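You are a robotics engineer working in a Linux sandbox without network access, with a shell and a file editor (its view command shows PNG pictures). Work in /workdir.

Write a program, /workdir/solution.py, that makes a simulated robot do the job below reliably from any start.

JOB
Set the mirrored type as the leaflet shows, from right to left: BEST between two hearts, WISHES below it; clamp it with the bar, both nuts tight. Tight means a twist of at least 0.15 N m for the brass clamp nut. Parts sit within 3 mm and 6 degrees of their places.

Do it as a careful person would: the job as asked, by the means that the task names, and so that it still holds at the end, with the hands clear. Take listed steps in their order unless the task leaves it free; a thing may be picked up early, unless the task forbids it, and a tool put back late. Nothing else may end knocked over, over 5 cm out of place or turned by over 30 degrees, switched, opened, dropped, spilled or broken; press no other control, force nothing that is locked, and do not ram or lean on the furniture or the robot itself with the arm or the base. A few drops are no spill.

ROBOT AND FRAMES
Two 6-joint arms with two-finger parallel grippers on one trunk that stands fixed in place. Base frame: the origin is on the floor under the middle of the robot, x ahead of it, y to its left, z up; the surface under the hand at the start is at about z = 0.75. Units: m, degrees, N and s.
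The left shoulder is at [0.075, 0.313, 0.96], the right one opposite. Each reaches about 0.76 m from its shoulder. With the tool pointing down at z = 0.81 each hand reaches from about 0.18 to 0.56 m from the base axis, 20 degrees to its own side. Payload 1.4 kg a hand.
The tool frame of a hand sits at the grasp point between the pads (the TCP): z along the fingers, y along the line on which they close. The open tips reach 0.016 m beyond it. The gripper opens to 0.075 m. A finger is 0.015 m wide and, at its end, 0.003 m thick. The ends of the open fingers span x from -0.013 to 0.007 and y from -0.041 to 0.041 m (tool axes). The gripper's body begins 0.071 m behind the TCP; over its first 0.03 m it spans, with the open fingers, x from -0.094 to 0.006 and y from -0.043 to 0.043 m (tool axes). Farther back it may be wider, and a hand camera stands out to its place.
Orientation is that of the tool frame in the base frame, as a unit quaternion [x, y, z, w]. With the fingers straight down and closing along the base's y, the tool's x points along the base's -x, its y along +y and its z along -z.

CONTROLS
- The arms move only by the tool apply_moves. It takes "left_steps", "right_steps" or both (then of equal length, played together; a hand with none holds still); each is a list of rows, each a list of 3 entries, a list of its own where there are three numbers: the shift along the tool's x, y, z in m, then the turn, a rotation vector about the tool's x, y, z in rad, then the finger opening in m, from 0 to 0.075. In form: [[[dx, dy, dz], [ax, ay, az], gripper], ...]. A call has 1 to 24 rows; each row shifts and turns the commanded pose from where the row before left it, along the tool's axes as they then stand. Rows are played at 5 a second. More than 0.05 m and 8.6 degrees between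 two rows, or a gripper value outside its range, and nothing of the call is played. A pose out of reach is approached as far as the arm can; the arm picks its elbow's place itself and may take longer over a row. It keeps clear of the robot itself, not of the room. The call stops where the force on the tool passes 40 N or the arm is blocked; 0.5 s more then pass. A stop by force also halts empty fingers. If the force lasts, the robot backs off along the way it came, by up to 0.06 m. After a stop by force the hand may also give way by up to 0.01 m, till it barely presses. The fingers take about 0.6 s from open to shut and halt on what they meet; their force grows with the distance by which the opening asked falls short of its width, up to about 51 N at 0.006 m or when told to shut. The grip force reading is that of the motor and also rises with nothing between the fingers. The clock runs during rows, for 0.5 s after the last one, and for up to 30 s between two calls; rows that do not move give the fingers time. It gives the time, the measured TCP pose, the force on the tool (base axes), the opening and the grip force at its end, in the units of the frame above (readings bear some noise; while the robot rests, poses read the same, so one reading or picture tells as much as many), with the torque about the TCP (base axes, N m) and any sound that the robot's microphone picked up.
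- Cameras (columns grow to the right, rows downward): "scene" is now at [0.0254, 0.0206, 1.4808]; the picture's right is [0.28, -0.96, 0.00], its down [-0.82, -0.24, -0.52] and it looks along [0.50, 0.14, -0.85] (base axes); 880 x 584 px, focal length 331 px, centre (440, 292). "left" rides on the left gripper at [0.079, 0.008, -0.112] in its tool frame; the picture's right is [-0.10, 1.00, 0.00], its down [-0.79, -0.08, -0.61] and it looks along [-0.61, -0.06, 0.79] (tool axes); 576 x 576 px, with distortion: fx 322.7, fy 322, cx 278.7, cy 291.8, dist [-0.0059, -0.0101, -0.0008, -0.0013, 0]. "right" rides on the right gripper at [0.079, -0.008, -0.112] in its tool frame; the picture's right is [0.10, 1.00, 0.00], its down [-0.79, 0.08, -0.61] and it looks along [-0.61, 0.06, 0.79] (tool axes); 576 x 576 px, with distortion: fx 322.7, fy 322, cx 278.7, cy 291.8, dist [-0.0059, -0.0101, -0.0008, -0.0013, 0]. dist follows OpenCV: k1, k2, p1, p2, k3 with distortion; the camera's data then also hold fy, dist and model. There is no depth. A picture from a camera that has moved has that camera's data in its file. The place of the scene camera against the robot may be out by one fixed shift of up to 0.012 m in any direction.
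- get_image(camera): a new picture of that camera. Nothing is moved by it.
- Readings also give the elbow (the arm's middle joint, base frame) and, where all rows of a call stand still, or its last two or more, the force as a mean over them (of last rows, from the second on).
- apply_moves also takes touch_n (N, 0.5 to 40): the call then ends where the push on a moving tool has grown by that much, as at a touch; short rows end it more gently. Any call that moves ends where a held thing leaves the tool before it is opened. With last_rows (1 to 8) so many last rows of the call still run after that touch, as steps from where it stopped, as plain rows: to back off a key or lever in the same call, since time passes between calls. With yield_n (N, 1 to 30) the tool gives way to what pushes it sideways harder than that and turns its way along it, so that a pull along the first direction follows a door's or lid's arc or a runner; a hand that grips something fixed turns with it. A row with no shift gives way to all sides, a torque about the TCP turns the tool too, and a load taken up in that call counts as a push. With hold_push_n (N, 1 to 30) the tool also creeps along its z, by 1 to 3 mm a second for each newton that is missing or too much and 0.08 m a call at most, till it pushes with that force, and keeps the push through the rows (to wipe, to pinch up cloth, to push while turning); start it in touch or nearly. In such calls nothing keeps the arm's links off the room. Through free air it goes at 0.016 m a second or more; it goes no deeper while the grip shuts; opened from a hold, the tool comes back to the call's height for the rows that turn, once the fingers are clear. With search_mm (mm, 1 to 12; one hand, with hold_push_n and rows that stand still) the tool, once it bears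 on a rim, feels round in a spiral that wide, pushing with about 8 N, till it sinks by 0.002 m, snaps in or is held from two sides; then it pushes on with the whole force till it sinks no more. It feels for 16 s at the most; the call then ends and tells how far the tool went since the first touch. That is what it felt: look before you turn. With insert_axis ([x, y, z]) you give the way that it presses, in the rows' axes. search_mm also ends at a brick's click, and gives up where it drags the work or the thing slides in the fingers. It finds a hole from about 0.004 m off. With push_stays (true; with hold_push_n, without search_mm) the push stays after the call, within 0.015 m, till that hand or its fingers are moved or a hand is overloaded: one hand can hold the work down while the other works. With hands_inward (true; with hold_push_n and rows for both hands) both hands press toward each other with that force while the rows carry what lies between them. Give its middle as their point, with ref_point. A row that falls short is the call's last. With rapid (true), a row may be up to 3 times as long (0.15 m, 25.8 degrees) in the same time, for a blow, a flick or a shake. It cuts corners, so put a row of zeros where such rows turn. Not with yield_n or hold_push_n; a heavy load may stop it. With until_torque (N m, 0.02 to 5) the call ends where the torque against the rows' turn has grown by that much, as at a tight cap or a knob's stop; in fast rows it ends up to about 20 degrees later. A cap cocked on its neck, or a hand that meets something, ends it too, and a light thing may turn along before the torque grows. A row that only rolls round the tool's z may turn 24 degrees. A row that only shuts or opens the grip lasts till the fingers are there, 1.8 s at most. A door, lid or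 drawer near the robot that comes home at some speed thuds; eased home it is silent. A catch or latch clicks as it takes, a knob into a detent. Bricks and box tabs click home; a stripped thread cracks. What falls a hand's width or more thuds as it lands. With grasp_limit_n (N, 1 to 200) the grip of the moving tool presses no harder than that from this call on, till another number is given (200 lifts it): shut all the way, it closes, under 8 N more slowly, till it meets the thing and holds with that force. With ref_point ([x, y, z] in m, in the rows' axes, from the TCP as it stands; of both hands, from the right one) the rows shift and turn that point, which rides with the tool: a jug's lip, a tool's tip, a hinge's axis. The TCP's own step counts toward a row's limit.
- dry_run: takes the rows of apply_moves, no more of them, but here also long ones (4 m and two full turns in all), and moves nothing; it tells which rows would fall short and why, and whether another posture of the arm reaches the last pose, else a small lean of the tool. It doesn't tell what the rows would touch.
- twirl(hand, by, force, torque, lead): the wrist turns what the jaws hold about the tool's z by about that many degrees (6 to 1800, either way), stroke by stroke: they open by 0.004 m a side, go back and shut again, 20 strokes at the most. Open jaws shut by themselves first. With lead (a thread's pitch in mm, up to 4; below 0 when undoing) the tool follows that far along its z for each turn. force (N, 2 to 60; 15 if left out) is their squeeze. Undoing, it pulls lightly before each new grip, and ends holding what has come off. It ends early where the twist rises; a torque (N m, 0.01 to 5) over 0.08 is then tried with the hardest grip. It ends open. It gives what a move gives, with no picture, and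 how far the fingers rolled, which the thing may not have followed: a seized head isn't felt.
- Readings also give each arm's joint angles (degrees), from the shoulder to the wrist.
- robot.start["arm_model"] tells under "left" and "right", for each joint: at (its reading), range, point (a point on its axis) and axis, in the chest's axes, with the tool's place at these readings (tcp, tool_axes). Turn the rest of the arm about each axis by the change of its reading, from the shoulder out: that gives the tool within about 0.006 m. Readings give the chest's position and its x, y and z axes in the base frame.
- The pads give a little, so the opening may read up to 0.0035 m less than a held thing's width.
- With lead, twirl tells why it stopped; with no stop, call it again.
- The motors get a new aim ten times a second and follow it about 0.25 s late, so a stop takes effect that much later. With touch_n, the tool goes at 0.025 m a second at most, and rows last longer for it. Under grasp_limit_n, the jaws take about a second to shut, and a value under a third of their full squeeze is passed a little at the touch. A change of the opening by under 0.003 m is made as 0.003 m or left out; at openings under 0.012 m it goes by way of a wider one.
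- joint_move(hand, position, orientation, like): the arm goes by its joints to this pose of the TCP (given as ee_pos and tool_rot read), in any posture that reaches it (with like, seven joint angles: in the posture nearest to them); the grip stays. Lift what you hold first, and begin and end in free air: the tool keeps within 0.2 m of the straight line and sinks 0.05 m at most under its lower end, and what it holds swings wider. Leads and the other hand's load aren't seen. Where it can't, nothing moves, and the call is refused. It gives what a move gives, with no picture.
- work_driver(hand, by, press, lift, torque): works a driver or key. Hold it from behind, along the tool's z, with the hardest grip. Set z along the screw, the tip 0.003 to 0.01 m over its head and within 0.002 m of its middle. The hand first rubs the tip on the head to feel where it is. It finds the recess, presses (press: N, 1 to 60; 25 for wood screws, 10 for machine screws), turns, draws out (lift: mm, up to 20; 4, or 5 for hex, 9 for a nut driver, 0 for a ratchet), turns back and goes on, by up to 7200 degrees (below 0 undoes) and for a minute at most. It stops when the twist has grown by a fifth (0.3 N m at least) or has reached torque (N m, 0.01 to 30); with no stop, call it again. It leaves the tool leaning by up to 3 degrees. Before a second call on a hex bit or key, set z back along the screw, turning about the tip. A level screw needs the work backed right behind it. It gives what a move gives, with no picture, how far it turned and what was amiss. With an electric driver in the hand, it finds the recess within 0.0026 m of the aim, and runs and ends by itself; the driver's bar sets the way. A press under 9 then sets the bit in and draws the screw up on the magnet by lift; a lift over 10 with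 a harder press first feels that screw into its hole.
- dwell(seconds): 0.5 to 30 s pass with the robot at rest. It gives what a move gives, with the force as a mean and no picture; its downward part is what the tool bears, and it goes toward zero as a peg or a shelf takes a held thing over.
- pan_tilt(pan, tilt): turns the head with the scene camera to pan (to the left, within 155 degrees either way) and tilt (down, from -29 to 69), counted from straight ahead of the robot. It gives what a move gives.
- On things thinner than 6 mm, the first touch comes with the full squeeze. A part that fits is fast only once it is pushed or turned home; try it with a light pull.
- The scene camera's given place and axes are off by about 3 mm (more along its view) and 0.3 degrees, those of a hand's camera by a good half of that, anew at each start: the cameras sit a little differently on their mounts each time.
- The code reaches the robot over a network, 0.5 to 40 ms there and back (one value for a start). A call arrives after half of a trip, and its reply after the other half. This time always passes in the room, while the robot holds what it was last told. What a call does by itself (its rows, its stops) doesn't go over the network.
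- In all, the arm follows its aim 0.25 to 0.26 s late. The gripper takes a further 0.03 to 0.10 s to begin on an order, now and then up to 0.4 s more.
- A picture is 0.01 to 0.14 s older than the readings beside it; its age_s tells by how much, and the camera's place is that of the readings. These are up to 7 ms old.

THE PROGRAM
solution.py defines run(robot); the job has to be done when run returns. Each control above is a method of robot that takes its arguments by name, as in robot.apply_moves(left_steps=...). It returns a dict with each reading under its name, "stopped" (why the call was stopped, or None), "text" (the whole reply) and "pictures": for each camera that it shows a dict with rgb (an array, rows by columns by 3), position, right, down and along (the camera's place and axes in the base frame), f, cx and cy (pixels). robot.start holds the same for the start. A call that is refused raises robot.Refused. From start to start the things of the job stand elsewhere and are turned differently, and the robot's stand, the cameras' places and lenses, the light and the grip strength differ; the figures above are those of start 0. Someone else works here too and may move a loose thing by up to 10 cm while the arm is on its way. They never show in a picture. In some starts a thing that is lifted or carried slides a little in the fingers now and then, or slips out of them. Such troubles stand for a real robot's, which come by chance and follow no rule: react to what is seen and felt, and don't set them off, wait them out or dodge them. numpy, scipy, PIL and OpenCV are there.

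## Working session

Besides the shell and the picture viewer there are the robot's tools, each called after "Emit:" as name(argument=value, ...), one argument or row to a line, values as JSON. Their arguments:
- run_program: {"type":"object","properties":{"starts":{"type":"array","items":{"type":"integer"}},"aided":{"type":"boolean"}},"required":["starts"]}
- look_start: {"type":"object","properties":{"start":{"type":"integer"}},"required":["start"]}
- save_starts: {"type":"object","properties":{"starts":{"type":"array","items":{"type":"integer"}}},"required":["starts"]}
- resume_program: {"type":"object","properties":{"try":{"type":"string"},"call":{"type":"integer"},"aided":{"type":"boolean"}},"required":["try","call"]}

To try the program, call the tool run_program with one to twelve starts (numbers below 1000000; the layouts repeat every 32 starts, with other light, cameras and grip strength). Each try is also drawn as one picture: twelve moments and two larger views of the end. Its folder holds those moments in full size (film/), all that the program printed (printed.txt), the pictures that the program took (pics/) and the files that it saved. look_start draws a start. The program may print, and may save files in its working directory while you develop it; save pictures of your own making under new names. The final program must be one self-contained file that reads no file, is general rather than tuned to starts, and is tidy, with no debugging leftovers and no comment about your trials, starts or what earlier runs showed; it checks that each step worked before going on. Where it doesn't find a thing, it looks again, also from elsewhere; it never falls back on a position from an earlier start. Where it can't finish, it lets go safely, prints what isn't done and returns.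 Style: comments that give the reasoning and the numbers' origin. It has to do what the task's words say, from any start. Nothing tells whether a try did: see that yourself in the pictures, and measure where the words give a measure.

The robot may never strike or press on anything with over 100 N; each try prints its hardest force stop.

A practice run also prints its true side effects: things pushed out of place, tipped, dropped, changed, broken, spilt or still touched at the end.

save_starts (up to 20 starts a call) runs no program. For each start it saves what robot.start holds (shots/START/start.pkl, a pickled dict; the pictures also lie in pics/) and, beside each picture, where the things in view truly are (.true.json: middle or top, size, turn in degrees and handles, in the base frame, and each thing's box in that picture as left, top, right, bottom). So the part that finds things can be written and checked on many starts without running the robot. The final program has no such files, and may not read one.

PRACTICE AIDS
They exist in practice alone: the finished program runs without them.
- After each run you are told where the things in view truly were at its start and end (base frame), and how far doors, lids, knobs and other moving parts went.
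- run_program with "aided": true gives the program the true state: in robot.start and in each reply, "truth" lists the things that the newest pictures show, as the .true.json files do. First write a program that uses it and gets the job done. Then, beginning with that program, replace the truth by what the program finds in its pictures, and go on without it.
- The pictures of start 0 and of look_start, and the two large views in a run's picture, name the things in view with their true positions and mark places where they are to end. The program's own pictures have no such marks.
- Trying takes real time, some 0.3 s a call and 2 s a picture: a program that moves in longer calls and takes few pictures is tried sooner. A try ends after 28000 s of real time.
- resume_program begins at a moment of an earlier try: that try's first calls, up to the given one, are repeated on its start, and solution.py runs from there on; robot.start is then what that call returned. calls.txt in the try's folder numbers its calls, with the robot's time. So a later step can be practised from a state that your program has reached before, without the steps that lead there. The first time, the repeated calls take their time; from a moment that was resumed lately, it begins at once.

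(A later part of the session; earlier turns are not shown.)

```bash
cd /workdir && grep -n -i "glyph\|STROKES\|LETTERS" src/e_parts.py | head -30; sed -n 1,110p src/e_parts.py
```

```text
7:# The mirrored letters as traced from above, "right,up" in mm; further outlines are holes.
8:LETTERS = {
28:            for name, texts in LETTERS.items()}
68:    glyph, evidence, merit, home = None, 0.0, 1.0, False
81:        return (self.glyph + " " if self.glyph else "") + type(self).__name__.lower()
122:        return self.glyph is not None
126:        if self.glyph is None or unit(eye - EZ * LETTER_TOP * MM)[2] < 0.3:
129:        letter = LETTER_EDGES[self.glyph].copy()
# ---------------------------------------------------------------- the loose parts
# Sizes (mm) were fitted to close pictures. A block's frame lies in its middle: z toward the letter,
# x the letter's up. Its foot sticks out along x, and the bar clamps it there.

FOOT_TOP, BODY_TOP, LETTER_TOP, FOOT_HALF, BODY_HALF, WIDTH_HALF = -7, 14.1, 15, 14.9, 11, 10

# The mirrored letters as traced from above, "right,up" in mm; further outlines are holes.
LETTERS = {
    "heart": ["0,5 -2,6.8 -4.5,7.6 -7.2,6.3 -8.65,3.35 -7.8,.4 0,-7.6 7.8,.4 8.65,3.35 7.2,6.3 4.5,7.6 2,6.8"],
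    "B": ["8.2,9.4 -2,9.4 -5.4,8.3 -6.9,6.2 -7.1,4 -6.3,2.1 -4.4,.6 -7,-.9 -8.2,-3.3 -8.1,-5.5 -7,-7.4 -5,-8.7 "
          "-2.2,-9.4 8.2,-9.4", "4.4,1.8 -.8,1.8 -2.7,2.5 -3.3,4.2 -2.8,5.9 -1,6.6 4.4,6.6",
          "4.4,-6.6 -1.6,-6.6 -3.6,-5.8 -4.4,-3.8 -3.7,-1.8 -1.8,-1 4.4,-1"],
    "E": ["7.7,9.4 -7.1,9.4 -7.1,6.6 3.8,6.6 3.8,1.6 -6.3,1.6 -6.3,-1.3 3.8,-1.3 3.8,-6.6 -7.7,-6.6 -7.7,-9.4 7.7,-9.4"],
    "S": ["-1.5,9.4 -4.2,8.8 -6.4,7.1 -7.3,4.9 -3.8,4.4 -2.1,6.4 .9,6.8 2.8,6.2 3.6,4.4 2.5,2.7 -3.9,1 -6.3,-.4 "
          "-7.8,-3 -7.4,-6.2 -5.7,-8.1 -3.2,-9.2 1.9,-9.4 5,-8.5 7,-6.8 8,-4.6 4.4,-4 2.6,-6.3 -.6,-6.7 -3.3,-5.8 "
          "-4.1,-3.9 -2.6,-2 3.2,-.5 5.6,.7 7.2,3.3 6.8,6.6 5.1,8.3 2.3,9.3"],
    "T": ["8.1,9.4 -8.1,9.4 -8.1,6.6 -1.9,6.6 -1.9,-9.4 1.9,-9.4 1.9,6.6 8.1,6.6"],
    "W": ["-8.8,9.4 -5.4,-9.4 -2.4,-9.4 0,4.5 2.4,-9.4 5.4,-9.4 8.8,9.4 6.2,9.4 3.8,-4.5 1.3,9.4 -1.3,9.4 -3.8,-4.5 "
          "-6.2,9.4"],
    "I": ["1.9,9.4 -1.9,9.4 -1.9,-9.4 1.9,-9.4"],
    "H": ["-4.2,9.4 -8,9.4 -8,-9.4 -4.2,-9.4 -4.2,-1.25 4.2,-1.25 4.2,-9.4 8,-9.4 8,9.4 4.2,9.4 4.2,1.9 -4.2,1.9"],
    "A": ["2.2,9.4 -2.2,9.4 -8.8,-9.4 -5.2,-9.4 -3.6,-4.6 3.6,-4.6 5.2,-9.4 8.8,-9.4", "0,6 2.5,-1.7 -2.5,-1.7"],
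    "F": ["6.9,9.4 -7,9.4 -7,6.5 3.1,6.5 3.1,.4 -6.7,.4 -6.7,-2.5 3.1,-2.5 3.1,-9.4 6.9,-9.4"],
    "N": ["8,9.4 3.6,9.4 -4.6,-4.4 -4.6,9.4 -8,9.4 -8,-9.4 -3.5,-9.4 4.6,4.6 4.6,-9.4 8,-9.4"],
}
OUTLINES = {name: [np.array([[float(up), -float(right), LETTER_TOP]
                             for right, up in (point.split(",") for point in text.split())]) * MM for text in texts]
            for name, texts in LETTERS.items()}
LETTER_EDGES = {name: np.concatenate([edge_points(outline, DARKER, 2 * MM) for outline in outlines])
                for name, outlines in OUTLINES.items()}
HALF_TURN, FLIP = pose(about(EZ, 180)), pose(about(EX, 180))


def ring(radius, z, count, kind=ANY):
    turn = np.arange(count) * 2 * np.pi / count
    c, s, flat = np.cos(turn), np.sin(turn), 0 * turn
    return np.column_stack([c * radius * MM, s * radius * MM, flat + z * MM,
                            np.sign(z) * -s, np.sign(z) * c, flat, flat + kind])


def block_outline(step):
    profile = [(FOOT_HALF, -15), (FOOT_HALF, FOOT_TOP), (BODY_HALF, FOOT_TOP), (BODY_HALF, BODY_TOP)]
    profile += [(-x, z) for x, z in reversed(profile)]
    ends = np.array([[(x, y, z) for x, z in profile] for y in (-WIDTH_HALF, WIDTH_HALF)]) * MM
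    return np.concatenate([edge_points(end, ANY, step, trim=0.8 * MM) for end in ends]
                          + [edge_points(pair, ANY, step, False, 1 * MM) for pair in zip(*ends)])


# Two faces that the fingers can take: the closing line, the faces' middle and distance, the lean about
# that line from which the part safely falls into its first stance, how far beside the middle the
# fingers may lie, and the cost of a poor hold.
Jaw = collections.namedtuple("Jaw", "closing middle width lean aside cost")


class Part:
    """A loose thing. Its kind gives
    shape, hull:  its boxes and its outermost points;
    fine, coarse: its edges;
    warmth:       the least log(red / blue) that it shows under any light;
    stances:      how it can lie, each with the turn after which it looks the same;
    jaws, depths: where it is gripped, and how far the fingertips pass a jaw's middle, the best first;
    asides, tips: how far they lie beside it, and by how much the closing line may be tipped;
    finer:        the asides at which leans are tried in half steps, too;
    drop:         from how high it may be let go where the fingers stick out under it;
    swivel:       by how many degrees a picture may correct its turn in the fingers;
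    middle:       where that lies in its frame."""

    glyph, evidence, merit, home = None, 0.0, 1.0, False
    asides, tips, finer, drop, swivel, middle = (0, 3, -3), (0,), (), 0.0, 0.01, np.zeros(3)
    screens = ()      # boxes that may hide some of it

    def __init__(self, T):
        self.pose = T

    @property
    def boxes(self):
        return placed(self.pose, self.shape)

    @property
    def name(self):
        return (self.glyph + " " if self.glyph else "") + type(self).__name__.lower()

    @property
    def ready(self):
        """Whether enough is known about how it lies for it to go home in one grip."""
        return self.pose[2, 2] > np.cos(np.radians(4))

    @classmethod
    def visible(cls, edges, eye):
        return in_sight(edges[:, :3], eye, cls.shape)

    def own_edges(self, eye):
        return self.fine[self.visible(self.fine, eye)]

    def edges(self, eye):
        """Those that show to an eye at this place in the part's frame."""
        own = self.own_edges(eye)
        return own[in_sight(own[:, :3], eye, placed(inv(self.pose), self.screens))] if self.screens else own


class Block(Part):
    shape = [box((-FOOT_HALF, -WIDTH_HALF, -15), (FOOT_HALF, WIDTH_HALF, FOOT_TOP)),
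             box((-BODY_HALF, -WIDTH_HALF, -15), (BODY_HALF, WIDTH_HALF, BODY_TOP))]
    hull = corners(shape)
    fine, coarse, warmth = block_outline(2 * MM), block_outline(4.5 * MM), 0.25
    # Upright, on its T-shaped side, on its front (leaning on foot and top edge), on its letter.
    stances = [(np.eye(3), 180), (about(EX, 90), 360), (about(EY, 100.4), 360), (about(EX, 180), 180)]
    # It tips over at 35 degrees about x and at 46 about y.
    jaws = [Jaw(EX, 3.6 * EZ, 22, 20, 9, 0), Jaw(EY, 0 * EZ, 20, 30, 3, 0), Jaw(EZ, 0 * EZ, 30, 0, 3, 0.5),
            Jaw(EX, -11 * EZ, 29.8, 20, 3, 0.4)]
```

```bash
cd /workdir && for r in 045_start257601 045_start40012; do ls runs/$r/pics | grep png | tail -32 | tr '\n' ' '; echo; done; cat dev/mont.py
```

```text
798_right.png 800_right.png 804_left.png 806_left.png 808_left.png 810_left.png 812_left.png 814_left.png 816_left.png 818_left.png 829_left.png 831_left.png 833_left.png 835_left.png 837_left.png 839_left.png 841_left.png 843_left.png 847_right.png 853_right.png 855_right.png 864_right.png 869_left.png 875_left.png 877_left.png 886_left.png 888_left.png 894_left.png 898_left.png 908_left.png 937_left.png 962_left.png 
561_left.png 570_left.png 572_left.png 576_right.png 578_right.png 581_right.png 587_right.png 592_right.png 602_right.png 629_right.png 656_right.png 667_right.png 670_right.png 672_right.png 674_right.png 676_right.png 678_right.png 682_left.png 684_left.png 686_left.png 690_right.png 697_right.png 699_right.png 708_right.png 712_left.png 718_left.png 722_left.png 733_left.png 762_left.png 788_left.png 825_left.png 836_right.png 
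import sys,cv2,numpy as np
def mont(ims,cols,out,scale=1):
    h=max(i.shape[0] for i in ims); w=max(i.shape[1] for i in ims)
    rows=(len(ims)+cols-1)//cols
    M=np.zeros((rows*h,cols*w,3),np.uint8)
    for k,i in enumerate(ims):
        M[k//cols*h:k//cols*h+i.shape[0],k%cols*w:k%cols*w+i.shape[1]]=i
    if scale!=1: M=cv2.resize(M,None,fx=scale,fy=scale,interpolation=cv2.INTER_AREA if scale<1 else cv2.INTER_CUBIC)
    cv2.imwrite(out,M)
if __name__=='__main__':
    out,cols,scale=sys.argv[1],int(sys.argv[2]),float(sys.argv[3])
    ims=[]
    for f in sys.argv[4:]:
        i=cv2.imread(f); cv2.putText(i,f.split('/')[-1],(5,20),0,0.7,(0,255,0),2); ims.append(i)
    mont(ims,cols,out,scale)
```

```bash
cd /workdir && ls runs/045_start257601/pics | grep png | tail -60 | head -30 | tr '\n' ' '; python3 dev/mont.py /tmp/a.png 4 0.62 $(ls runs/045_start257601/pics/*.png | tail -52 | head -16)
```

```text
640_right.png 645_right.png 647_right.png 649_right.png 653_right.png 657_left.png 659_left.png 661_left.png 663_left.png 669_left.png 673_left.png 682_left.png 686_left.png 690_right.png 692_right.png 694_right.png 696_right.png 698_right.png 700_right.png 706_right.png 710_right.png 721_right.png 749_right.png 771_right.png 782_right.png 788_right.png 794_right.png 796_right.png 798_right.png 800_right.png 
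```

View /tmp/a.png

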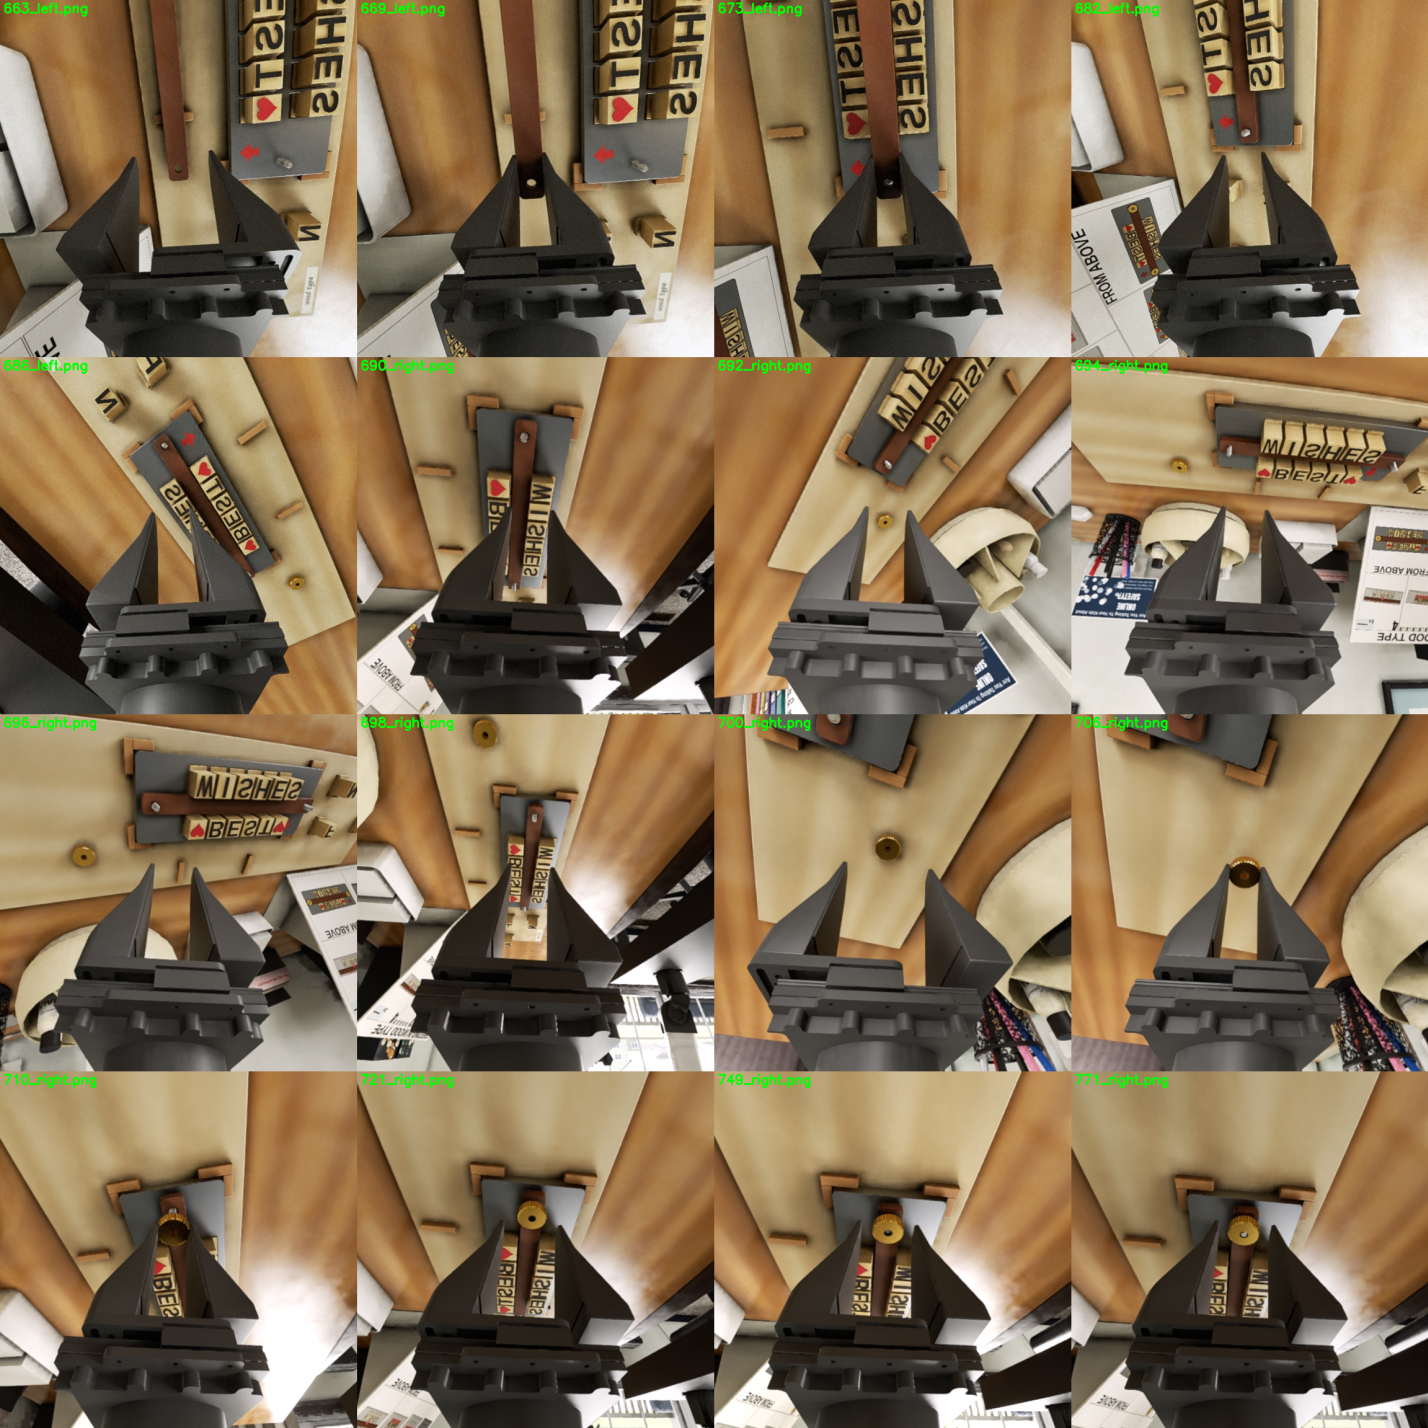

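```bash
cd /workdir && tail -32 runs/045_start257601/calls.txt | cut -c1-220; sed -n 2290,2385p solution.py
```

```text
943 1414.5 s apply_moves
944 1415.4 s apply_moves
945 1415.5 s get_image
946 1416.5 s apply_moves
947 1417.4 s apply_moves
948 1418.1 s apply_moves
949 1419.2 s apply_moves
950 1419.9 s apply_moves
951 1421.3 s apply_moves
952 1422.0 s apply_moves
953 1422.9 s apply_moves
954 1424.2 s apply_moves
955 1425.1 s apply_moves
956 1426.2 s apply_moves
957 1427.2 s apply_moves
958 1428.1 s apply_moves
959 1431.8 s apply_moves
960 1432.5 s apply_moves
961 1433.4 s apply_moves
962 1434.3 s apply_moves
963 1435.2 s apply_moves
964 1436.2 s apply_moves
965 1437.1 s apply_moves
966 1439.8 s apply_moves
967 1440.5 s apply_moves
968 1441.4 s apply_moves
969 1442.4 s apply_moves
970 1443.3 s apply_moves
971 1444.2 s apply_moves
972 1445.2 s apply_moves
973 1446.7 s apply_moves
974 1449.6 s apply_moves
    # The height shows up to 1.5 mm too great, which would have the nut run into its seat unawares.
    nut.side, nut.height = side, (inv(world.seen) @ nut.pose)[2, 3] / MM - 1.5
    nut.home = nut.height < NUT_CAUGHT + 1.5 and nut.pose[2, 2] > np.cos(np.radians(10))
    return nut if nut.merit > 0.5 else None


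def choose_strokes(hands, world, nut):
    """The hand, its grip at a stroke's beginning, and the stroke's length in degrees."""
    costs = strokes(grip_costs(hands, world, nut, world.chase @ on_stud(nut.side, NUT_CAUGHT)))
    if not np.isfinite(costs.min()):
        raise Failure("there is no room to turn the nut")
    steps, h, j, k, v = np.unravel_index(costs.argmin(), costs.shape)
    return hands[h], GRIPS[Nut].tools[j, k, v], (steps + 1) * JAW_STEP


def turn_nut(hand, world, nut, grip, length, down_to):
    """Turns the nut till it is tight or, by the count of its turns, down to that height."""
    gap = NUT_WIDTH + SLACK + 2 * MM
    # Fingers that reach below the bar's top shut on the bar. Their lowest corner keeps 2.8 mm over it,
    # and a little more while the nut is high.
    lowest = BAR_SEAT + 8 + 2.8 - apply(grip, finger_points(0, 1, [TIP / MM]))[:, 2].min() / MM

    def tool(turn, lift=0.0):
        return world.seen @ on_stud(nut.side, max(lowest + nut.rise, nut.height - 2.5) + lift, -turn) @ grip

    def take_hold():
        for _ in range(5):
            above = hand.steer(tool(0))
            if above < -1.2 * MM:
                hand.steer(tool(0, 2), gap, by_way_of=[tool(0, 9)])
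            elif above < 1.8 * MM:
                break
        hand.play([0.0])

    def check_hold():
        """The pads give by 1.1 to 2 mm on the nut, and by less than 0.5 mm with a finger on the bar."""
        given = NUT_WIDTH - hand.opening
        if not 0.5 * MM < given < 4 * MM:
            nut.rise += 1.0 if given < 4 * MM else 0.0
            let_go(hand, NUT_WIDTH)
            raise Lost(nut) if given > NUT_WIDTH / 2 else Failure("the fingers didn't close on the nut")

    hand.travel(tool(0, 36), world, gap)
    hand.steer(tool(0, 22))
    see_chase(hand.look(), world, hand)
    for lift in (12, 2):
        hand.steer(tool(0, lift))
    for stroke in itertools.count():
        end, turn, loaded = min(length, (nut.height - down_to) / PITCH * 360), 0.0, 0
        # The seat is soft: the twist builds up over half a turn. There it is read every few degrees, and the
        # grip is taken anew before the fingers, which slip at 0.3 to 0.5 N m, have rolled off the rim.
        free = nut.height - PITCH * end / 360 > NUT_SEAT + 0.3
        take_hold()
        check_hold()
        while turn < end and loaded < 4 and nut.twist < TIGHT:
            turns = arc(turn, end if free else min(end, turn + (12 if max(nut.twists[-3:], default=0) > 0.17 else 30)))
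            hand.play([hand.joints(hand.biased(tool(ahead)))[0] for ahead in turns[1:]])
            check_hold()
            turn = turns[-1]
            nut.twists += (hand.reply[hand.name + "_ft_torque"][2],)
            loaded += nut.twists[-1] > 0.17
        nut.height -= PITCH * turn / 360
        if nut.twist >= TIGHT or nut.height < down_to + 0.05 or stroke > 30:
            break
        # The joints' friction eats 5 mm of the way up, and as much of the way down.
        hand.steer(tool(0, 2), gap, by_way_of=[tool(back, 9) for back in arc(turn, 0)])
        if stroke % 5 == 4:
            see_chase(hand.look(), world, hand)
    hand.play([gap] + hand.line(hand.aim, lifted(hand.aim, HOVER), 0.015))


# ---------------------------------------------------------------- the job

MOST_FAILURES, MOST_SECONDS = 25, 2700      # twice what the job needs; beyond that, more trying only risks damage


class Hopeless(Exception):
    """Trying again wouldn't help."""


def anywhere(part):
    """The costs of going home for a part that only has to get out of the way."""
    return np.zeros((len(HANDS),) + GRIPS[type(part)].costs.shape)


class Job:
    def __init__(self, robot):
        self.robot, self.world = robot, None
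        self.hands = [Hand(robot, name) for name in HANDS]
        self.busy = None
        self.unsure = False                   # whether something has gone wrong since the studs were seen
        self.searches = 0                     # of the whole desk
        self.settlings = 0                    # of the bar
        self.failures = 0
        self.tried = collections.Counter()    # how often a hand has taken a block to a pocket
```

Emit:
run_program(
  starts=[804747,300440,323078,726983,272479,174479,657465,126596,952890,27650],
)

```text
start 804747: the program ran to its end; ended at 1378 s after 917 calls; force stops 0; side effects: none; picture: runs/046_start804747/film.png
truly, at the start (base frame, m): heart type block middle [0.415, 0.292, 0.76], turned -173.0 degrees; letter b type block middle [0.566, -0.185, 0.774], turned 167.0 degrees; letter e type block middle [0.59, 0.16, 0.774], turned -83.0 degrees; letter s type block middle [0.454, -0.29, 0.774], turned -60.0 degrees; letter t type block middle [0.613, 0.286, 0.774], turned -19.0 degrees; heart type block middle [0.49, -0.371, 0.76], turned -107.0 degrees; letter w type block middle [0.485, 0.219, 0.774], turned 19.0 degrees; letter i type block middle [0.346, -0.252, 0.765], turned 124.0 degrees; letter s type block middle [0.603, -0.371, 0.76], turned -178.0 degrees; letter h type block middle [0.494, -0.196, 0.774], turned 61.0 degrees; letter e type block middle [0.405, 0.191, 0.76], turned 139.0 degrees; letter s type block middle [0.484, 0.303, 0.774], turned -104.0 degrees; clamp bar middle [0.601, -0.01, 0.771], turned -90.0 degrees; brass clamp nut middle [0.319, -0.175, 0.755], turned -123.0 degrees; brass clamp nut middle [0.542, -0.278, 0.764], turned 63.0 degrees; steel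 type chase middle [0.505, -0.01, 0.775], turned -90.0 degrees
truly, at the end (base frame, m): heart type block middle [0.526, 0.052, 0.78], turned -89.0 degrees; letter b type block middle [0.526, -0.044, 0.78], turned -89.0 degrees; letter e type block middle [0.526, -0.021, 0.78], turned -90.0 degrees; letter s type block middle [0.526, 0.003, 0.78], turned -90.0 degrees; letter t type block middle [0.526, 0.028, 0.78], turned -90.0 degrees; heart type block middle [0.526, -0.068, 0.78], turned -90.0 degrees; letter w type block middle [0.482, -0.068, 0.78], turned -90.0 degrees; letter i type block middle [0.482, -0.044, 0.78], turned -90.0 degrees; letter s type block middle [0.482, 0.052, 0.78], turned -90.0 degrees; letter h type block middle [0.482, 0.003, 0.78], turned -90.0 degrees; letter e type block middle [0.482, 0.028, 0.78], turned -90.0 degrees; letter s type block middle [0.482, -0.02, 0.78], turned -89.0 degrees; clamp bar middle [0.503, -0.008, 0.777], turned -90.0 degrees; brass clamp nut middle [0.504, -0.116, 0.786], turned 10.0 degrees; brass clamp nut middle [0.504, 0.1, 0.785], turned 151.0 degrees; letter a type block middle [0.539, 0.281, 0.774], turned -90.0 degrees
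truly, parts that move: desk top right drawer slides from 0 (shut) to 330 (open) mm: 0 at the start, 0 to 0 on the way, 0 at the end
Planning anew: the E block lies otherwise than it seemed.
Planning anew: the heart block lies otherwise than it seemed.
Trying again: the S block isn't where it should be.
Planning anew: the S block lies otherwise than it seemed.
The type is set and clamped, and both nuts are tight.

start 300440: the program ran to its end; ended at 1207 s after 776 calls; force stops 0; side effects: none; picture: runs/046_start300440/film.png
truly, at the start (base frame, m): heart type block middle [0.484, 0.443, 0.76], turned 4.0 degrees; letter b type block middle [0.306, -0.111, 0.765], turned 44.0 degrees; letter e type block middle [0.36, 0.439, 0.76], turned -11.0 degrees; letter s type block middle [0.53, -0.114, 0.774], turned 87.0 degrees; heart type block middle [0.558, -0.253, 0.765], turned 99.0 degrees; letter w type block middle [0.401, 0.311, 0.774], turned -34.0 degrees; letter i type block middle [0.485, -0.111, 0.774], turned -17.0 degrees; letter s type block middle [0.559, -0.159, 0.774], turned -160.0 degrees; letter h type block middle [0.392, -0.186, 0.774], turned 2.0 degrees; letter e type block middle [0.549, 0.27, 0.774], turned -90.0 degrees; letter s type block middle [0.555, 0.393, 0.774], turned 173.0 degrees; clamp bar middle [0.551, 0.09, 0.771], turned -90.0 degrees; brass clamp nut middle [0.364, -0.076, 0.755], turned -64.0 degrees; brass clamp nut middle [0.446, -0.256, 0.755], turned -87.0 degrees; letter n type block middle [0.429, 0.27, 0.774], turned -90.0 degrees; steel type chase middle [0.455, 0.09, 0.775], turned -90.0 degrees
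truly, at the end (base frame, m): heart type block middle [0.476, 0.151, 0.78], turned -90.0 degrees; letter b type block middle [0.476, 0.056, 0.78], turned -90.0 degrees; letter e type block middle [0.432, 0.128, 0.78], turned -89.0 degrees; letter s type block middle [0.432, 0.079, 0.78], turned -90.0 degrees; letter t type block middle [0.476, 0.127, 0.78], turned -90.0 degrees; heart type block middle [0.476, 0.032, 0.78], turned -90.0 degrees; letter w type block middle [0.432, 0.032, 0.78], turned -90.0 degrees; letter i type block middle [0.432, 0.055, 0.78], turned 90.0 degrees; letter s type block middle [0.476, 0.103, 0.78], turned -90.0 degrees; letter h type block middle [0.432, 0.103, 0.78], turned -90.0 degrees; letter e type block middle [0.476, 0.079, 0.78], turned -90.0 degrees; letter s type block middle [0.432, 0.152, 0.78], turned -90.0 degrees; clamp bar middle [0.453, 0.091, 0.777], turned -90.0 degrees; brass clamp nut middle [0.454, -0.017, 0.786], turned 69.0 degrees; brass clamp nut middle [0.454, 0.199, 0.785], turned -46.0 degrees; letter a type block middle [0.489, 0.381, 0.774], turned -90.0 degrees
Planning anew: the E block lies otherwise than it seemed.
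Planning anew: the heart block lies otherwise than it seemed.
The type is set and clamped, and both nuts are tight.

start 323078: the program ran to its end; ended at 1191 s after 769 calls; force stops 0; side effects: none; picture: runs/046_start323078/film.png
truly, at the start (base frame, m): heart type block middle [0.393, 0.268, 0.774], turned -42.0 degrees; letter b type block middle [0.532, -0.196, 0.774], turned 134.0 degrees; letter e type block middle [0.537, 0.273, 0.774], turned -175.0 degrees; letter s type block middle [0.421, -0.147, 0.774], turned -140.0 degrees; letter t type block middle [0.507, 0.383, 0.77], turned 139.0 degrees; heart type block middle [0.479, -0.253, 0.774], turned -176.0 degrees; letter w type block middle [0.402, 0.416, 0.764], turned 9.0 degrees; letter i type block middle [0.372, -0.284, 0.769], turned -114.0 degrees; letter s type block middle [0.489, -0.14, 0.774], turned -90.0 degrees; letter h type block middle [0.335, -0.193, 0.765], turned 91.0 degrees; letter e type block middle [0.549, 0.22, 0.774], turned -90.0 degrees; letter s type block middle [0.48, 0.265, 0.774], turned -100.0 degrees; clamp bar middle [0.551, 0.04, 0.771], turned -90.0 degrees; brass clamp nut middle [0.416, -0.238, 0.764], turned 100.0 degrees; brass clamp nut middle [0.477, -0.308, 0.755], turned -27.0 degrees; letter n type block middle [0.429, 0.22, 0.774], turned -90.0 degrees
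truly, at the end (base frame, m): heart type block middle [0.476, 0.102, 0.78], turned -90.0 degrees; letter b type block middle [0.475, 0.005, 0.78], turned -90.0 degrees; letter e type block middle [0.432, 0.077, 0.78], turned -90.0 degrees; letter s type block middle [0.476, 0.053, 0.78], turned -89.0 degrees; letter t type block middle [0.476, 0.077, 0.78], turned -89.0 degrees; heart type block middle [0.476, -0.019, 0.78], turned -89.0 degrees; letter w type block middle [0.432, -0.019, 0.78], turned -90.0 degrees; letter i type block middle [0.432, 0.005, 0.78], turned -90.0 degrees; letter s type block middle [0.432, 0.029, 0.78], turned -90.0 degrees; letter h type block middle [0.432, 0.053, 0.78], turned -90.0 degrees; letter e type block middle [0.476, 0.029, 0.78], turned -90.0 degrees; letter s type block middle [0.432, 0.102, 0.78], turned -90.0 degrees; clamp bar middle [0.453, 0.042, 0.777], turned -90.0 degrees; brass clamp nut middle [0.454, -0.067, 0.786], turned -60.0 degrees; brass clamp nut middle [0.454, 0.149, 0.785], turned -48.0 degrees; letter a type block middle [0.489, 0.331, 0.774], turned -90.0 degrees
Planning anew: the W block lies otherwise than it seemed.
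The type is set and clamped, and both nuts are tight.

start 726983: the program ran to its end; ended at 1279 s after 838 calls; force stops 0; side effects: none; picture: runs/046_start726983/film.png
truly, at the start (base frame, m): heart type block middle [0.436, 0.352, 0.774], turned 5.0 degrees; letter b type block middle [0.404, -0.279, 0.774], turned -79.0 degrees; letter e type block middle [0.52, 0.408, 0.764], turned -164.0 degrees; letter s type block middle [0.516, -0.155, 0.774], turned 115.0 degrees; letter t type block middle [0.558, 0.279, 0.774], turned 85.0 degrees; heart type block middle [0.375, -0.197, 0.77], turned 113.0 degrees; letter w type block middle [0.488, 0.261, 0.774], turned -93.0 degrees; letter i type block middle [0.228, -0.132, 0.765], turned -160.0 degrees; letter s type block middle [0.409, -0.124, 0.774], turned -154.0 degrees; letter h type block middle [0.545, -0.215, 0.774], turned 138.0 degrees; letter e type block middle [0.532, 0.232, 0.774], turned 88.0 degrees; letter s type block middle [0.363, 0.334, 0.76], turned -21.0 degrees; clamp bar middle [0.551, 0.04, 0.771], turned -90.0 degrees; brass clamp nut middle [0.452, -0.31, 0.755], turned 107.0 degrees; brass clamp nut middle [0.511, -0.288, 0.764], turned -49.0 degrees; steel type chase middle [0.455, 0.04, 0.775], turned -90.0 degrees
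truly, at the end (base frame, m): heart type block middle [0.476, -0.019, 0.78], turned -90.0 degrees; letter b type block middle [0.476, 0.005, 0.78], turned -90.0 degrees; letter e type block middle [0.432, 0.077, 0.78], turned -90.0 degrees; letter s type block middle [0.476, 0.053, 0.78], turned -90.0 degrees; letter t type block middle [0.476, 0.077, 0.78], turned -90.0 degrees; heart type block middle [0.476, 0.102, 0.78], turned -90.0 degrees; letter w type block middle [0.432, -0.019, 0.78], turned -90.0 degrees; letter i type block middle [0.432, 0.006, 0.78], turned -91.0 degrees; letter s type block middle [0.432, 0.029, 0.78], turned -91.0 degrees; letter h type block middle [0.432, 0.053, 0.78], turned -90.0 degrees; letter e type block middle [0.476, 0.029, 0.78], turned -90.0 degrees; letter s type block middle [0.432, 0.101, 0.78], turned -90.0 degrees; clamp bar middle [0.453, 0.042, 0.777], turned -90.0 degrees; brass clamp nut middle [0.454, -0.067, 0.786], turned -116.0 degrees; brass clamp nut middle [0.454, 0.149, 0.785], turned 101.0 degrees; letter a type block middle [0.489, 0.331, 0.774], turned -90.0 degrees
Planning anew: the E block lies otherwise than it seemed.
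Planning anew: the S block lies otherwise than it seemed.
Trying again: the nut is out of reach.
The type is set and clamped, and both nuts are tight.

start 272479: the program ran to its end; ended at 1308 s after 846 calls; force stops 0; side effects: none; picture: runs/046_start272479/film.png
truly, at the start (base frame, m): heart type block middle [0.479, 0.225, 0.774], turned -90.0 degrees; letter e type block middle [0.542, 0.232, 0.774], turned -12.0 degrees; letter s type block middle [0.478, -0.233, 0.774], turned 24.0 degrees; letter t type block middle [0.545, 0.341, 0.76], turned -103.0 degrees; heart type block middle [0.594, -0.329, 0.774], turned -141.0 degrees; letter w type block middle [0.579, 0.227, 0.774], turned -179.0 degrees; letter i type block middle [0.468, -0.371, 0.76], turned 81.0 degrees; letter s type block middle [0.34, -0.213, 0.765], turned 163.0 degrees; letter h type block middle [0.402, -0.212, 0.765], turned 160.0 degrees; letter e type block middle [0.487, 0.311, 0.774], turned -41.0 degrees; letter s type block middle [0.493, 0.266, 0.774], turned 74.0 degrees; clamp bar middle [0.601, -0.01, 0.771], turned -90.0 degrees; brass clamp nut middle [0.506, -0.35, 0.758], turned -106.0 degrees; brass clamp nut middle [0.366, -0.295, 0.755], turned 138.0 degrees; steel type chase middle [0.505, -0.01, 0.775], turned -90.0 degrees; wood type board middle [0.535, -0.01, 0.758], turned -90.0 degrees
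truly, at the end (base frame, m): heart type block middle [0.526, 0.051, 0.78], turned -90.0 degrees; letter b type block middle [0.526, -0.045, 0.78], turned -89.0 degrees; letter e type block middle [0.483, 0.027, 0.78], turned -90.0 degrees; letter s type block middle [0.483, 0.051, 0.78], turned -90.0 degrees; letter t type block middle [0.526, 0.027, 0.78], turned -90.0 degrees; heart type block middle [0.526, -0.069, 0.78], turned -90.0 degrees; letter w type block middle [0.483, -0.069, 0.78], turned -90.0 degrees; letter i type block middle [0.482, -0.045, 0.78], turned -90.0 degrees; letter s type block middle [0.482, -0.021, 0.78], turned -90.0 degrees; letter h type block middle [0.483, 0.003, 0.78], turned -90.0 degrees; letter e type block middle [0.526, -0.021, 0.78], turned -90.0 degrees; letter s type block middle [0.526, 0.003, 0.78], turned -90.0 degrees; clamp bar middle [0.504, -0.009, 0.777], turned -90.0 degrees; brass clamp nut middle [0.505, 0.099, 0.785], turned 174.0 degrees; brass clamp nut middle [0.505, -0.117, 0.786], turned -51.0 degrees; letter a type block middle [0.539, 0.281, 0.774], turned -90.0 degrees
truly, parts that move: desk top left drawer slides from 0 (shut) to 330 (open) mm: 0 at the start, 0 to 0 on the way, 0 at the end; desk top right drawer slides from 0 (shut) to 330 (open) mm: 0 at the start, 0 to 0 on the way, 0 at the end
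Trying again: the heart block isn't where it should be.
Planning anew: the I block lies otherwise than it seemed.
The type is set and clamped, and both nuts are tight.

start 174479: the program ran to its end; ended at 1235 s after 809 calls; force stops 0; side effects: none; picture: runs/046_start174479/film.png
truly, at the start (base frame, m): heart type block middle [0.554, 0.346, 0.76], turned 161.0 degrees; letter b type block middle [0.295, -0.192, 0.765], turned -171.0 degrees; letter e type block middle [0.519, 0.349, 0.76], turned 99.0 degrees; letter s type block middle [0.41, -0.239, 0.76], turned 4.0 degrees; letter t type block middle [0.567, 0.216, 0.774], turned 24.0 degrees; heart type block middle [0.512, -0.265, 0.774], turned 99.0 degrees; letter w type block middle [0.496, 0.228, 0.774], turned 8.0 degrees; letter i type block middle [0.457, -0.354, 0.77], turned 27.0 degrees; letter s type block middle [0.506, -0.176, 0.774], turned -93.0 degrees; letter h type block middle [0.61, -0.313, 0.774], turned 57.0 degrees; letter e type block middle [0.599, 0.17, 0.774], turned -90.0 degrees; letter s type block middle [0.446, 0.217, 0.774], turned -92.0 degrees; clamp bar middle [0.601, -0.01, 0.771], turned -90.0 degrees; brass clamp nut middle [0.373, -0.285, 0.755], turned 40.0 degrees; brass clamp nut middle [0.554, -0.309, 0.764], turned -36.0 degrees; letter a type block middle [0.539, 0.28, 0.774], turned -90.0 degrees
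truly, at the end (base frame, m): heart type block middle [0.526, 0.051, 0.78], turned -89.0 degrees; letter b type block middle [0.525, -0.045, 0.78], turned -90.0 degrees; letter e type block middle [0.482, 0.027, 0.78], turned -90.0 degrees; letter s type block middle [0.482, 0.051, 0.78], turned -91.0 degrees; letter t type block middle [0.526, 0.027, 0.78], turned -90.0 degrees; heart type block middle [0.526, -0.068, 0.78], turned -89.0 degrees; letter w type block middle [0.482, -0.068, 0.78], turned -89.0 degrees; letter i type block middle [0.482, -0.045, 0.78], turned 90.0 degrees; letter s type block middle [0.525, 0.003, 0.78], turned -90.0 degrees; letter h type block middle [0.482, 0.003, 0.78], turned -90.0 degrees; letter e type block middle [0.525, -0.021, 0.78], turned -90.0 degrees; letter s type block middle [0.482, -0.021, 0.78], turned -90.0 degrees; clamp bar middle [0.503, -0.008, 0.777], turned -90.0 degrees; brass clamp nut middle [0.504, 0.099, 0.785], turned 27.0 degrees; brass clamp nut middle [0.504, -0.117, 0.786], turned 75.0 degrees; letter a type block middle [0.539, 0.281, 0.774], turned -90.0 degrees
truly, parts that move: desk top right drawer slides from 0 (shut) to 330 (open) mm: 0 at the start, 0 to 0 on the way, 0 at the end
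Planning anew: the S block lies otherwise than it seemed.
Planning anew: the E block lies otherwise than it seemed.
Planning anew: the heart block lies otherwise than it seemed.
The type is set and clamped, and both nuts are tight.

start 657465: the program ran to its end; ended at 1250 s after 818 calls; force stops 0; side effects: none; picture: runs/046_start657465/film.png
truly, at the start (base frame, m): heart type block middle [0.548, 0.281, 0.774], turned -60.0 degrees; letter b type block middle [0.4, -0.269, 0.774], turned -139.0 degrees; letter e type block middle [0.566, 0.189, 0.774], turned 93.0 degrees; letter s type block middle [0.44, -0.137, 0.774], turned -135.0 degrees; letter t type block middle [0.507, 0.397, 0.76], turned -52.0 degrees; heart type block middle [0.54, -0.307, 0.765], turned 3.0 degrees; letter w type block middle [0.43, 0.267, 0.774], turned 114.0 degrees; letter i type block middle [0.553, -0.129, 0.774], turned 1.0 degrees; letter s type block middle [0.352, -0.203, 0.76], turned 24.0 degrees; letter h type block middle [0.549, -0.192, 0.774], turned -90.0 degrees; letter e type block middle [0.437, 0.339, 0.774], turned 96.0 degrees; letter s type block middle [0.483, 0.287, 0.774], turned -104.0 degrees; clamp bar middle [0.551, 0.04, 0.771], turned -90.0 degrees; brass clamp nut middle [0.485, -0.217, 0.764], turned -76.0 degrees; brass clamp nut middle [0.336, -0.125, 0.755], turned 66.0 degrees; letter a type block middle [0.489, 0.33, 0.774], turned -90.0 degrees
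truly, at the end (base frame, m): heart type block middle [0.476, -0.019, 0.78], turned -90.0 degrees; letter b type block middle [0.476, 0.005, 0.78], turned -90.0 degrees; letter e type block middle [0.432, 0.077, 0.78], turned -90.0 degrees; letter s type block middle [0.476, 0.053, 0.78], turned -90.0 degrees; letter t type block middle [0.476, 0.077, 0.78], turned -90.0 degrees; heart type block middle [0.476, 0.101, 0.78], turned -90.0 degrees; letter w type block middle [0.432, -0.019, 0.78], turned -90.0 degrees; letter i type block middle [0.432, 0.005, 0.78], turned 90.0 degrees; letter s type block middle [0.432, 0.101, 0.78], turned -90.0 degrees; letter h type block middle [0.432, 0.053, 0.78], turned -90.0 degrees; letter e type block middle [0.476, 0.029, 0.78], turned -90.0 degrees; letter s type block middle [0.432, 0.029, 0.78], turned -90.0 degrees; clamp bar middle [0.453, 0.041, 0.777], turned -90.0 degrees; brass clamp nut middle [0.454, 0.149, 0.785], turned 2.0 degrees; brass clamp nut middle [0.454, -0.067, 0.786], turned 147.0 degrees; letter a type block middle [0.489, 0.331, 0.774], turned -90.0 degrees
Planning anew: the T block lies otherwise than it seemed.
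Planning anew: the S block lies otherwise than it seemed.
Planning anew: the S block lies otherwise than it seemed.
Planning anew: the nut lies otherwise than it seemed.
Planning anew: the nut lies otherwise than it seemed.
The type is set and clamped, and both nuts are tight.

start 126596: the program ran to its end; ended at 1323 s after 889 calls; force stops 0; side effects: none; picture: runs/046_start126596/film.png
truly, at the start (base frame, m): heart type block middle [0.413, 0.297, 0.76], turned -36.0 degrees; letter b type block middle [0.605, -0.307, 0.765], turned -83.0 degrees; letter e type block middle [0.569, 0.397, 0.76], turned -104.0 degrees; letter s type block middle [0.52, -0.196, 0.774], turned 80.0 degrees; letter t type block middle [0.454, 0.382, 0.77], turned 9.0 degrees; heart type block middle [0.51, -0.307, 0.769], turned -19.0 degrees; letter w type block middle [0.594, 0.318, 0.774], turned -10.0 degrees; letter i type block middle [0.408, -0.133, 0.76], turned -175.0 degrees; letter s type block middle [0.567, -0.202, 0.774], turned 12.0 degrees; letter h type block middle [0.386, -0.218, 0.765], turned 64.0 degrees; letter e type block middle [0.493, 0.325, 0.774], turned 0.0 degrees; letter s type block middle [0.501, 0.278, 0.774], turned -115.0 degrees; clamp bar middle [0.601, 0.04, 0.771], turned -90.0 degrees; brass clamp nut middle [0.47, -0.274, 0.764], turned -178.0 degrees; brass clamp nut middle [0.312, -0.2, 0.755], turned 158.0 degrees; letter a type block middle [0.539, 0.33, 0.774], turned -90.0 degrees
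truly, at the end (base frame, m): heart type block middle [0.526, 0.101, 0.78], turned -90.0 degrees; letter b type block middle [0.526, 0.005, 0.78], turned -90.0 degrees; letter e type block middle [0.482, 0.077, 0.78], turned -90.0 degrees; letter s type block middle [0.482, 0.029, 0.78], turned -90.0 degrees; letter t type block middle [0.526, 0.077, 0.78], turned -90.0 degrees; heart type block middle [0.526, -0.019, 0.78], turned -91.0 degrees; letter w type block middle [0.482, -0.019, 0.78], turned -90.0 degrees; letter i type block middle [0.482, 0.005, 0.78], turned -90.0 degrees; letter s type block middle [0.482, 0.101, 0.78], turned -90.0 degrees; letter h type block middle [0.482, 0.053, 0.78], turned -90.0 degrees; letter e type block middle [0.526, 0.029, 0.78], turned -90.0 degrees; letter s type block middle [0.526, 0.053, 0.78], turned -90.0 degrees; clamp bar middle [0.503, 0.041, 0.777], turned -90.0 degrees; brass clamp nut middle [0.504, -0.067, 0.786], turned -46.0 degrees; brass clamp nut middle [0.504, 0.149, 0.785], turned 121.0 degrees; letter a type block middle [0.539, 0.331, 0.774], turned -90.0 degrees
truly, parts that move: desk top right drawer slides from 0 (shut) to 330 (open) mm: 0 at the start, 0 to 0 on the way, 0 at the end
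Planning anew: the I block lies otherwise than it seemed.
Planning anew: the heart block lies otherwise than it seemed.
Planning anew: the E block lies otherwise than it seemed.
The type is set and clamped, and both nuts are tight.

start 952890: the program ran to its end; ended at 1375 s after 907 calls; force stops 0; side effects: none; picture: runs/046_start952890/film.png
truly, at the start (base frame, m): heart type block middle [0.402, 0.276, 0.774], turned 125.0 degrees; letter b type block middle [0.407, -0.223, 0.774], turned -18.0 degrees; letter e type block middle [0.549, 0.33, 0.774], turned -90.0 degrees; letter s type block middle [0.549, -0.14, 0.774], turned -90.0 degrees; letter t type block middle [0.413, 0.326, 0.774], turned -113.0 degrees; heart type block middle [0.475, -0.272, 0.774], turned 119.0 degrees; letter w type block middle [0.458, 0.272, 0.774], turned 104.0 degrees; letter i type block middle [0.232, -0.202, 0.765], turned -7.0 degrees; letter s type block middle [0.557, -0.275, 0.774], turned 1.0 degrees; letter h type block middle [0.482, -0.192, 0.774], turned -88.0 degrees; letter e type block middle [0.544, 0.368, 0.774], turned -176.0 degrees; letter s type block middle [0.357, 0.232, 0.76], turned -62.0 degrees; clamp bar middle [0.551, 0.04, 0.771], turned -90.0 degrees; brass clamp nut middle [0.353, -0.182, 0.755], turned 165.0 degrees; brass clamp nut middle [0.455, -0.141, 0.764], turned 28.0 degrees; letter a type block middle [0.489, 0.33, 0.774], turned -90.0 degrees
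truly, at the end (base frame, m): heart type block middle [0.476, 0.101, 0.78], turned -89.0 degrees; letter b type block middle [0.476, 0.005, 0.78], turned -90.0 degrees; letter e type block middle [0.476, 0.029, 0.78], turned -90.0 degrees; letter s type block middle [0.476, 0.053, 0.78], turned -90.0 degrees; letter t type block middle [0.476, 0.077, 0.78], turned -90.0 degrees; heart type block middle [0.476, -0.018, 0.78], turned -90.0 degrees; letter w type block middle [0.432, -0.019, 0.78], turned -90.0 degrees; letter i type block middle [0.432, 0.005, 0.78], turned 90.0 degrees; letter s type block middle [0.432, 0.029, 0.78], turned -90.0 degrees; letter h type block middle [0.432, 0.053, 0.78], turned -90.0 degrees; letter e type block middle [0.432, 0.077, 0.78], turned -90.0 degrees; letter s type block middle [0.432, 0.102, 0.78], turned -90.0 degrees; clamp bar middle [0.453, 0.041, 0.777], turned -90.0 degrees; brass clamp nut middle [0.454, 0.149, 0.785], turned -52.0 degrees; brass clamp nut middle [0.454, -0.067, 0.786], turned 164.0 degrees; letter a type block middle [0.489, 0.331, 0.774], turned -90.0 degrees
Planning anew: the S block lies otherwise than it seemed.
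Trying again: the right hand was stopped: stopped in row 5 (right hand): the held thing left the tool; the commanded pose is now the measured one.
Planning anew: the nut lies otherwise than it seemed.
Trying again: the nut isn't where it should be.
The type is set and clamped, and both nuts are tight.

start 27650: the program ran to its end; ended at 1385 s after 953 calls; force stops 0; side effects: none; picture: runs/046_start27650/film.png
truly, at the start (base frame, m): heart type block middle [0.422, 0.283, 0.774], turned 77.0 degrees; letter b type block middle [0.349, -0.221, 0.765], turned -31.0 degrees; letter e type block middle [0.355, 0.216, 0.76], turned 157.0 degrees; letter s type block middle [0.535, -0.185, 0.774], turned 26.0 degrees; letter t type block middle [0.552, 0.247, 0.774], turned 170.0 degrees; heart type block middle [0.537, -0.264, 0.774], turned 47.0 degrees; letter w type block middle [0.501, 0.396, 0.76], turned 60.0 degrees; letter i type block middle [0.252, -0.128, 0.765], turned 14.0 degrees; letter s type block middle [0.386, -0.317, 0.76], turned -157.0 degrees; letter h type block middle [0.465, -0.32, 0.76], turned -63.0 degrees; letter e type block middle [0.565, 0.327, 0.774], turned -6.0 degrees; letter s type block middle [0.357, 0.383, 0.764], turned 61.0 degrees; clamp bar middle [0.551, 0.04, 0.771], turned -90.0 degrees; brass clamp nut middle [0.419, -0.187, 0.764], turned -41.0 degrees; brass clamp nut middle [0.378, -0.122, 0.762], turned 90.0 degrees; letter n type block middle [0.429, 0.22, 0.774], turned -90.0 degrees
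truly, at the end (base frame, m): heart type block middle [0.476, -0.019, 0.78], turned -90.0 degrees; letter b type block middle [0.475, 0.005, 0.78], turned -90.0 degrees; letter e type block middle [0.432, 0.077, 0.78], turned -90.0 degrees; letter s type block middle [0.475, 0.053, 0.78], turned -90.0 degrees; letter t type block middle [0.475, 0.077, 0.78], turned -90.0 degrees; heart type block middle [0.475, 0.101, 0.78], turned -90.0 degrees; letter w type block middle [0.432, -0.019, 0.78], turned -90.0 degrees; letter i type block middle [0.432, 0.005, 0.78], turned 90.0 degrees; letter s type block middle [0.432, 0.029, 0.78], turned -90.0 degrees; letter h type block middle [0.432, 0.053, 0.78], turned -90.0 degrees; letter e type block middle [0.475, 0.029, 0.78], turned -90.0 degrees; letter s type block middle [0.432, 0.102, 0.78], turned -90.0 degrees; clamp bar middle [0.453, 0.042, 0.777], turned -90.0 degrees; brass clamp nut middle [0.454, -0.067, 0.786], turned 145.0 degrees; brass clamp nut middle [0.454, 0.149, 0.785], turned -152.0 degrees; letter a type block middle [0.489, 0.331, 0.774], turned -90.0 degrees
Planning anew: the H block lies otherwise than it seemed.
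Planning anew: the S block lies otherwise than it seemed.
Planning anew: the S block lies otherwise than it seemed.
The type is set and clamped, and both nuts are tight.
```

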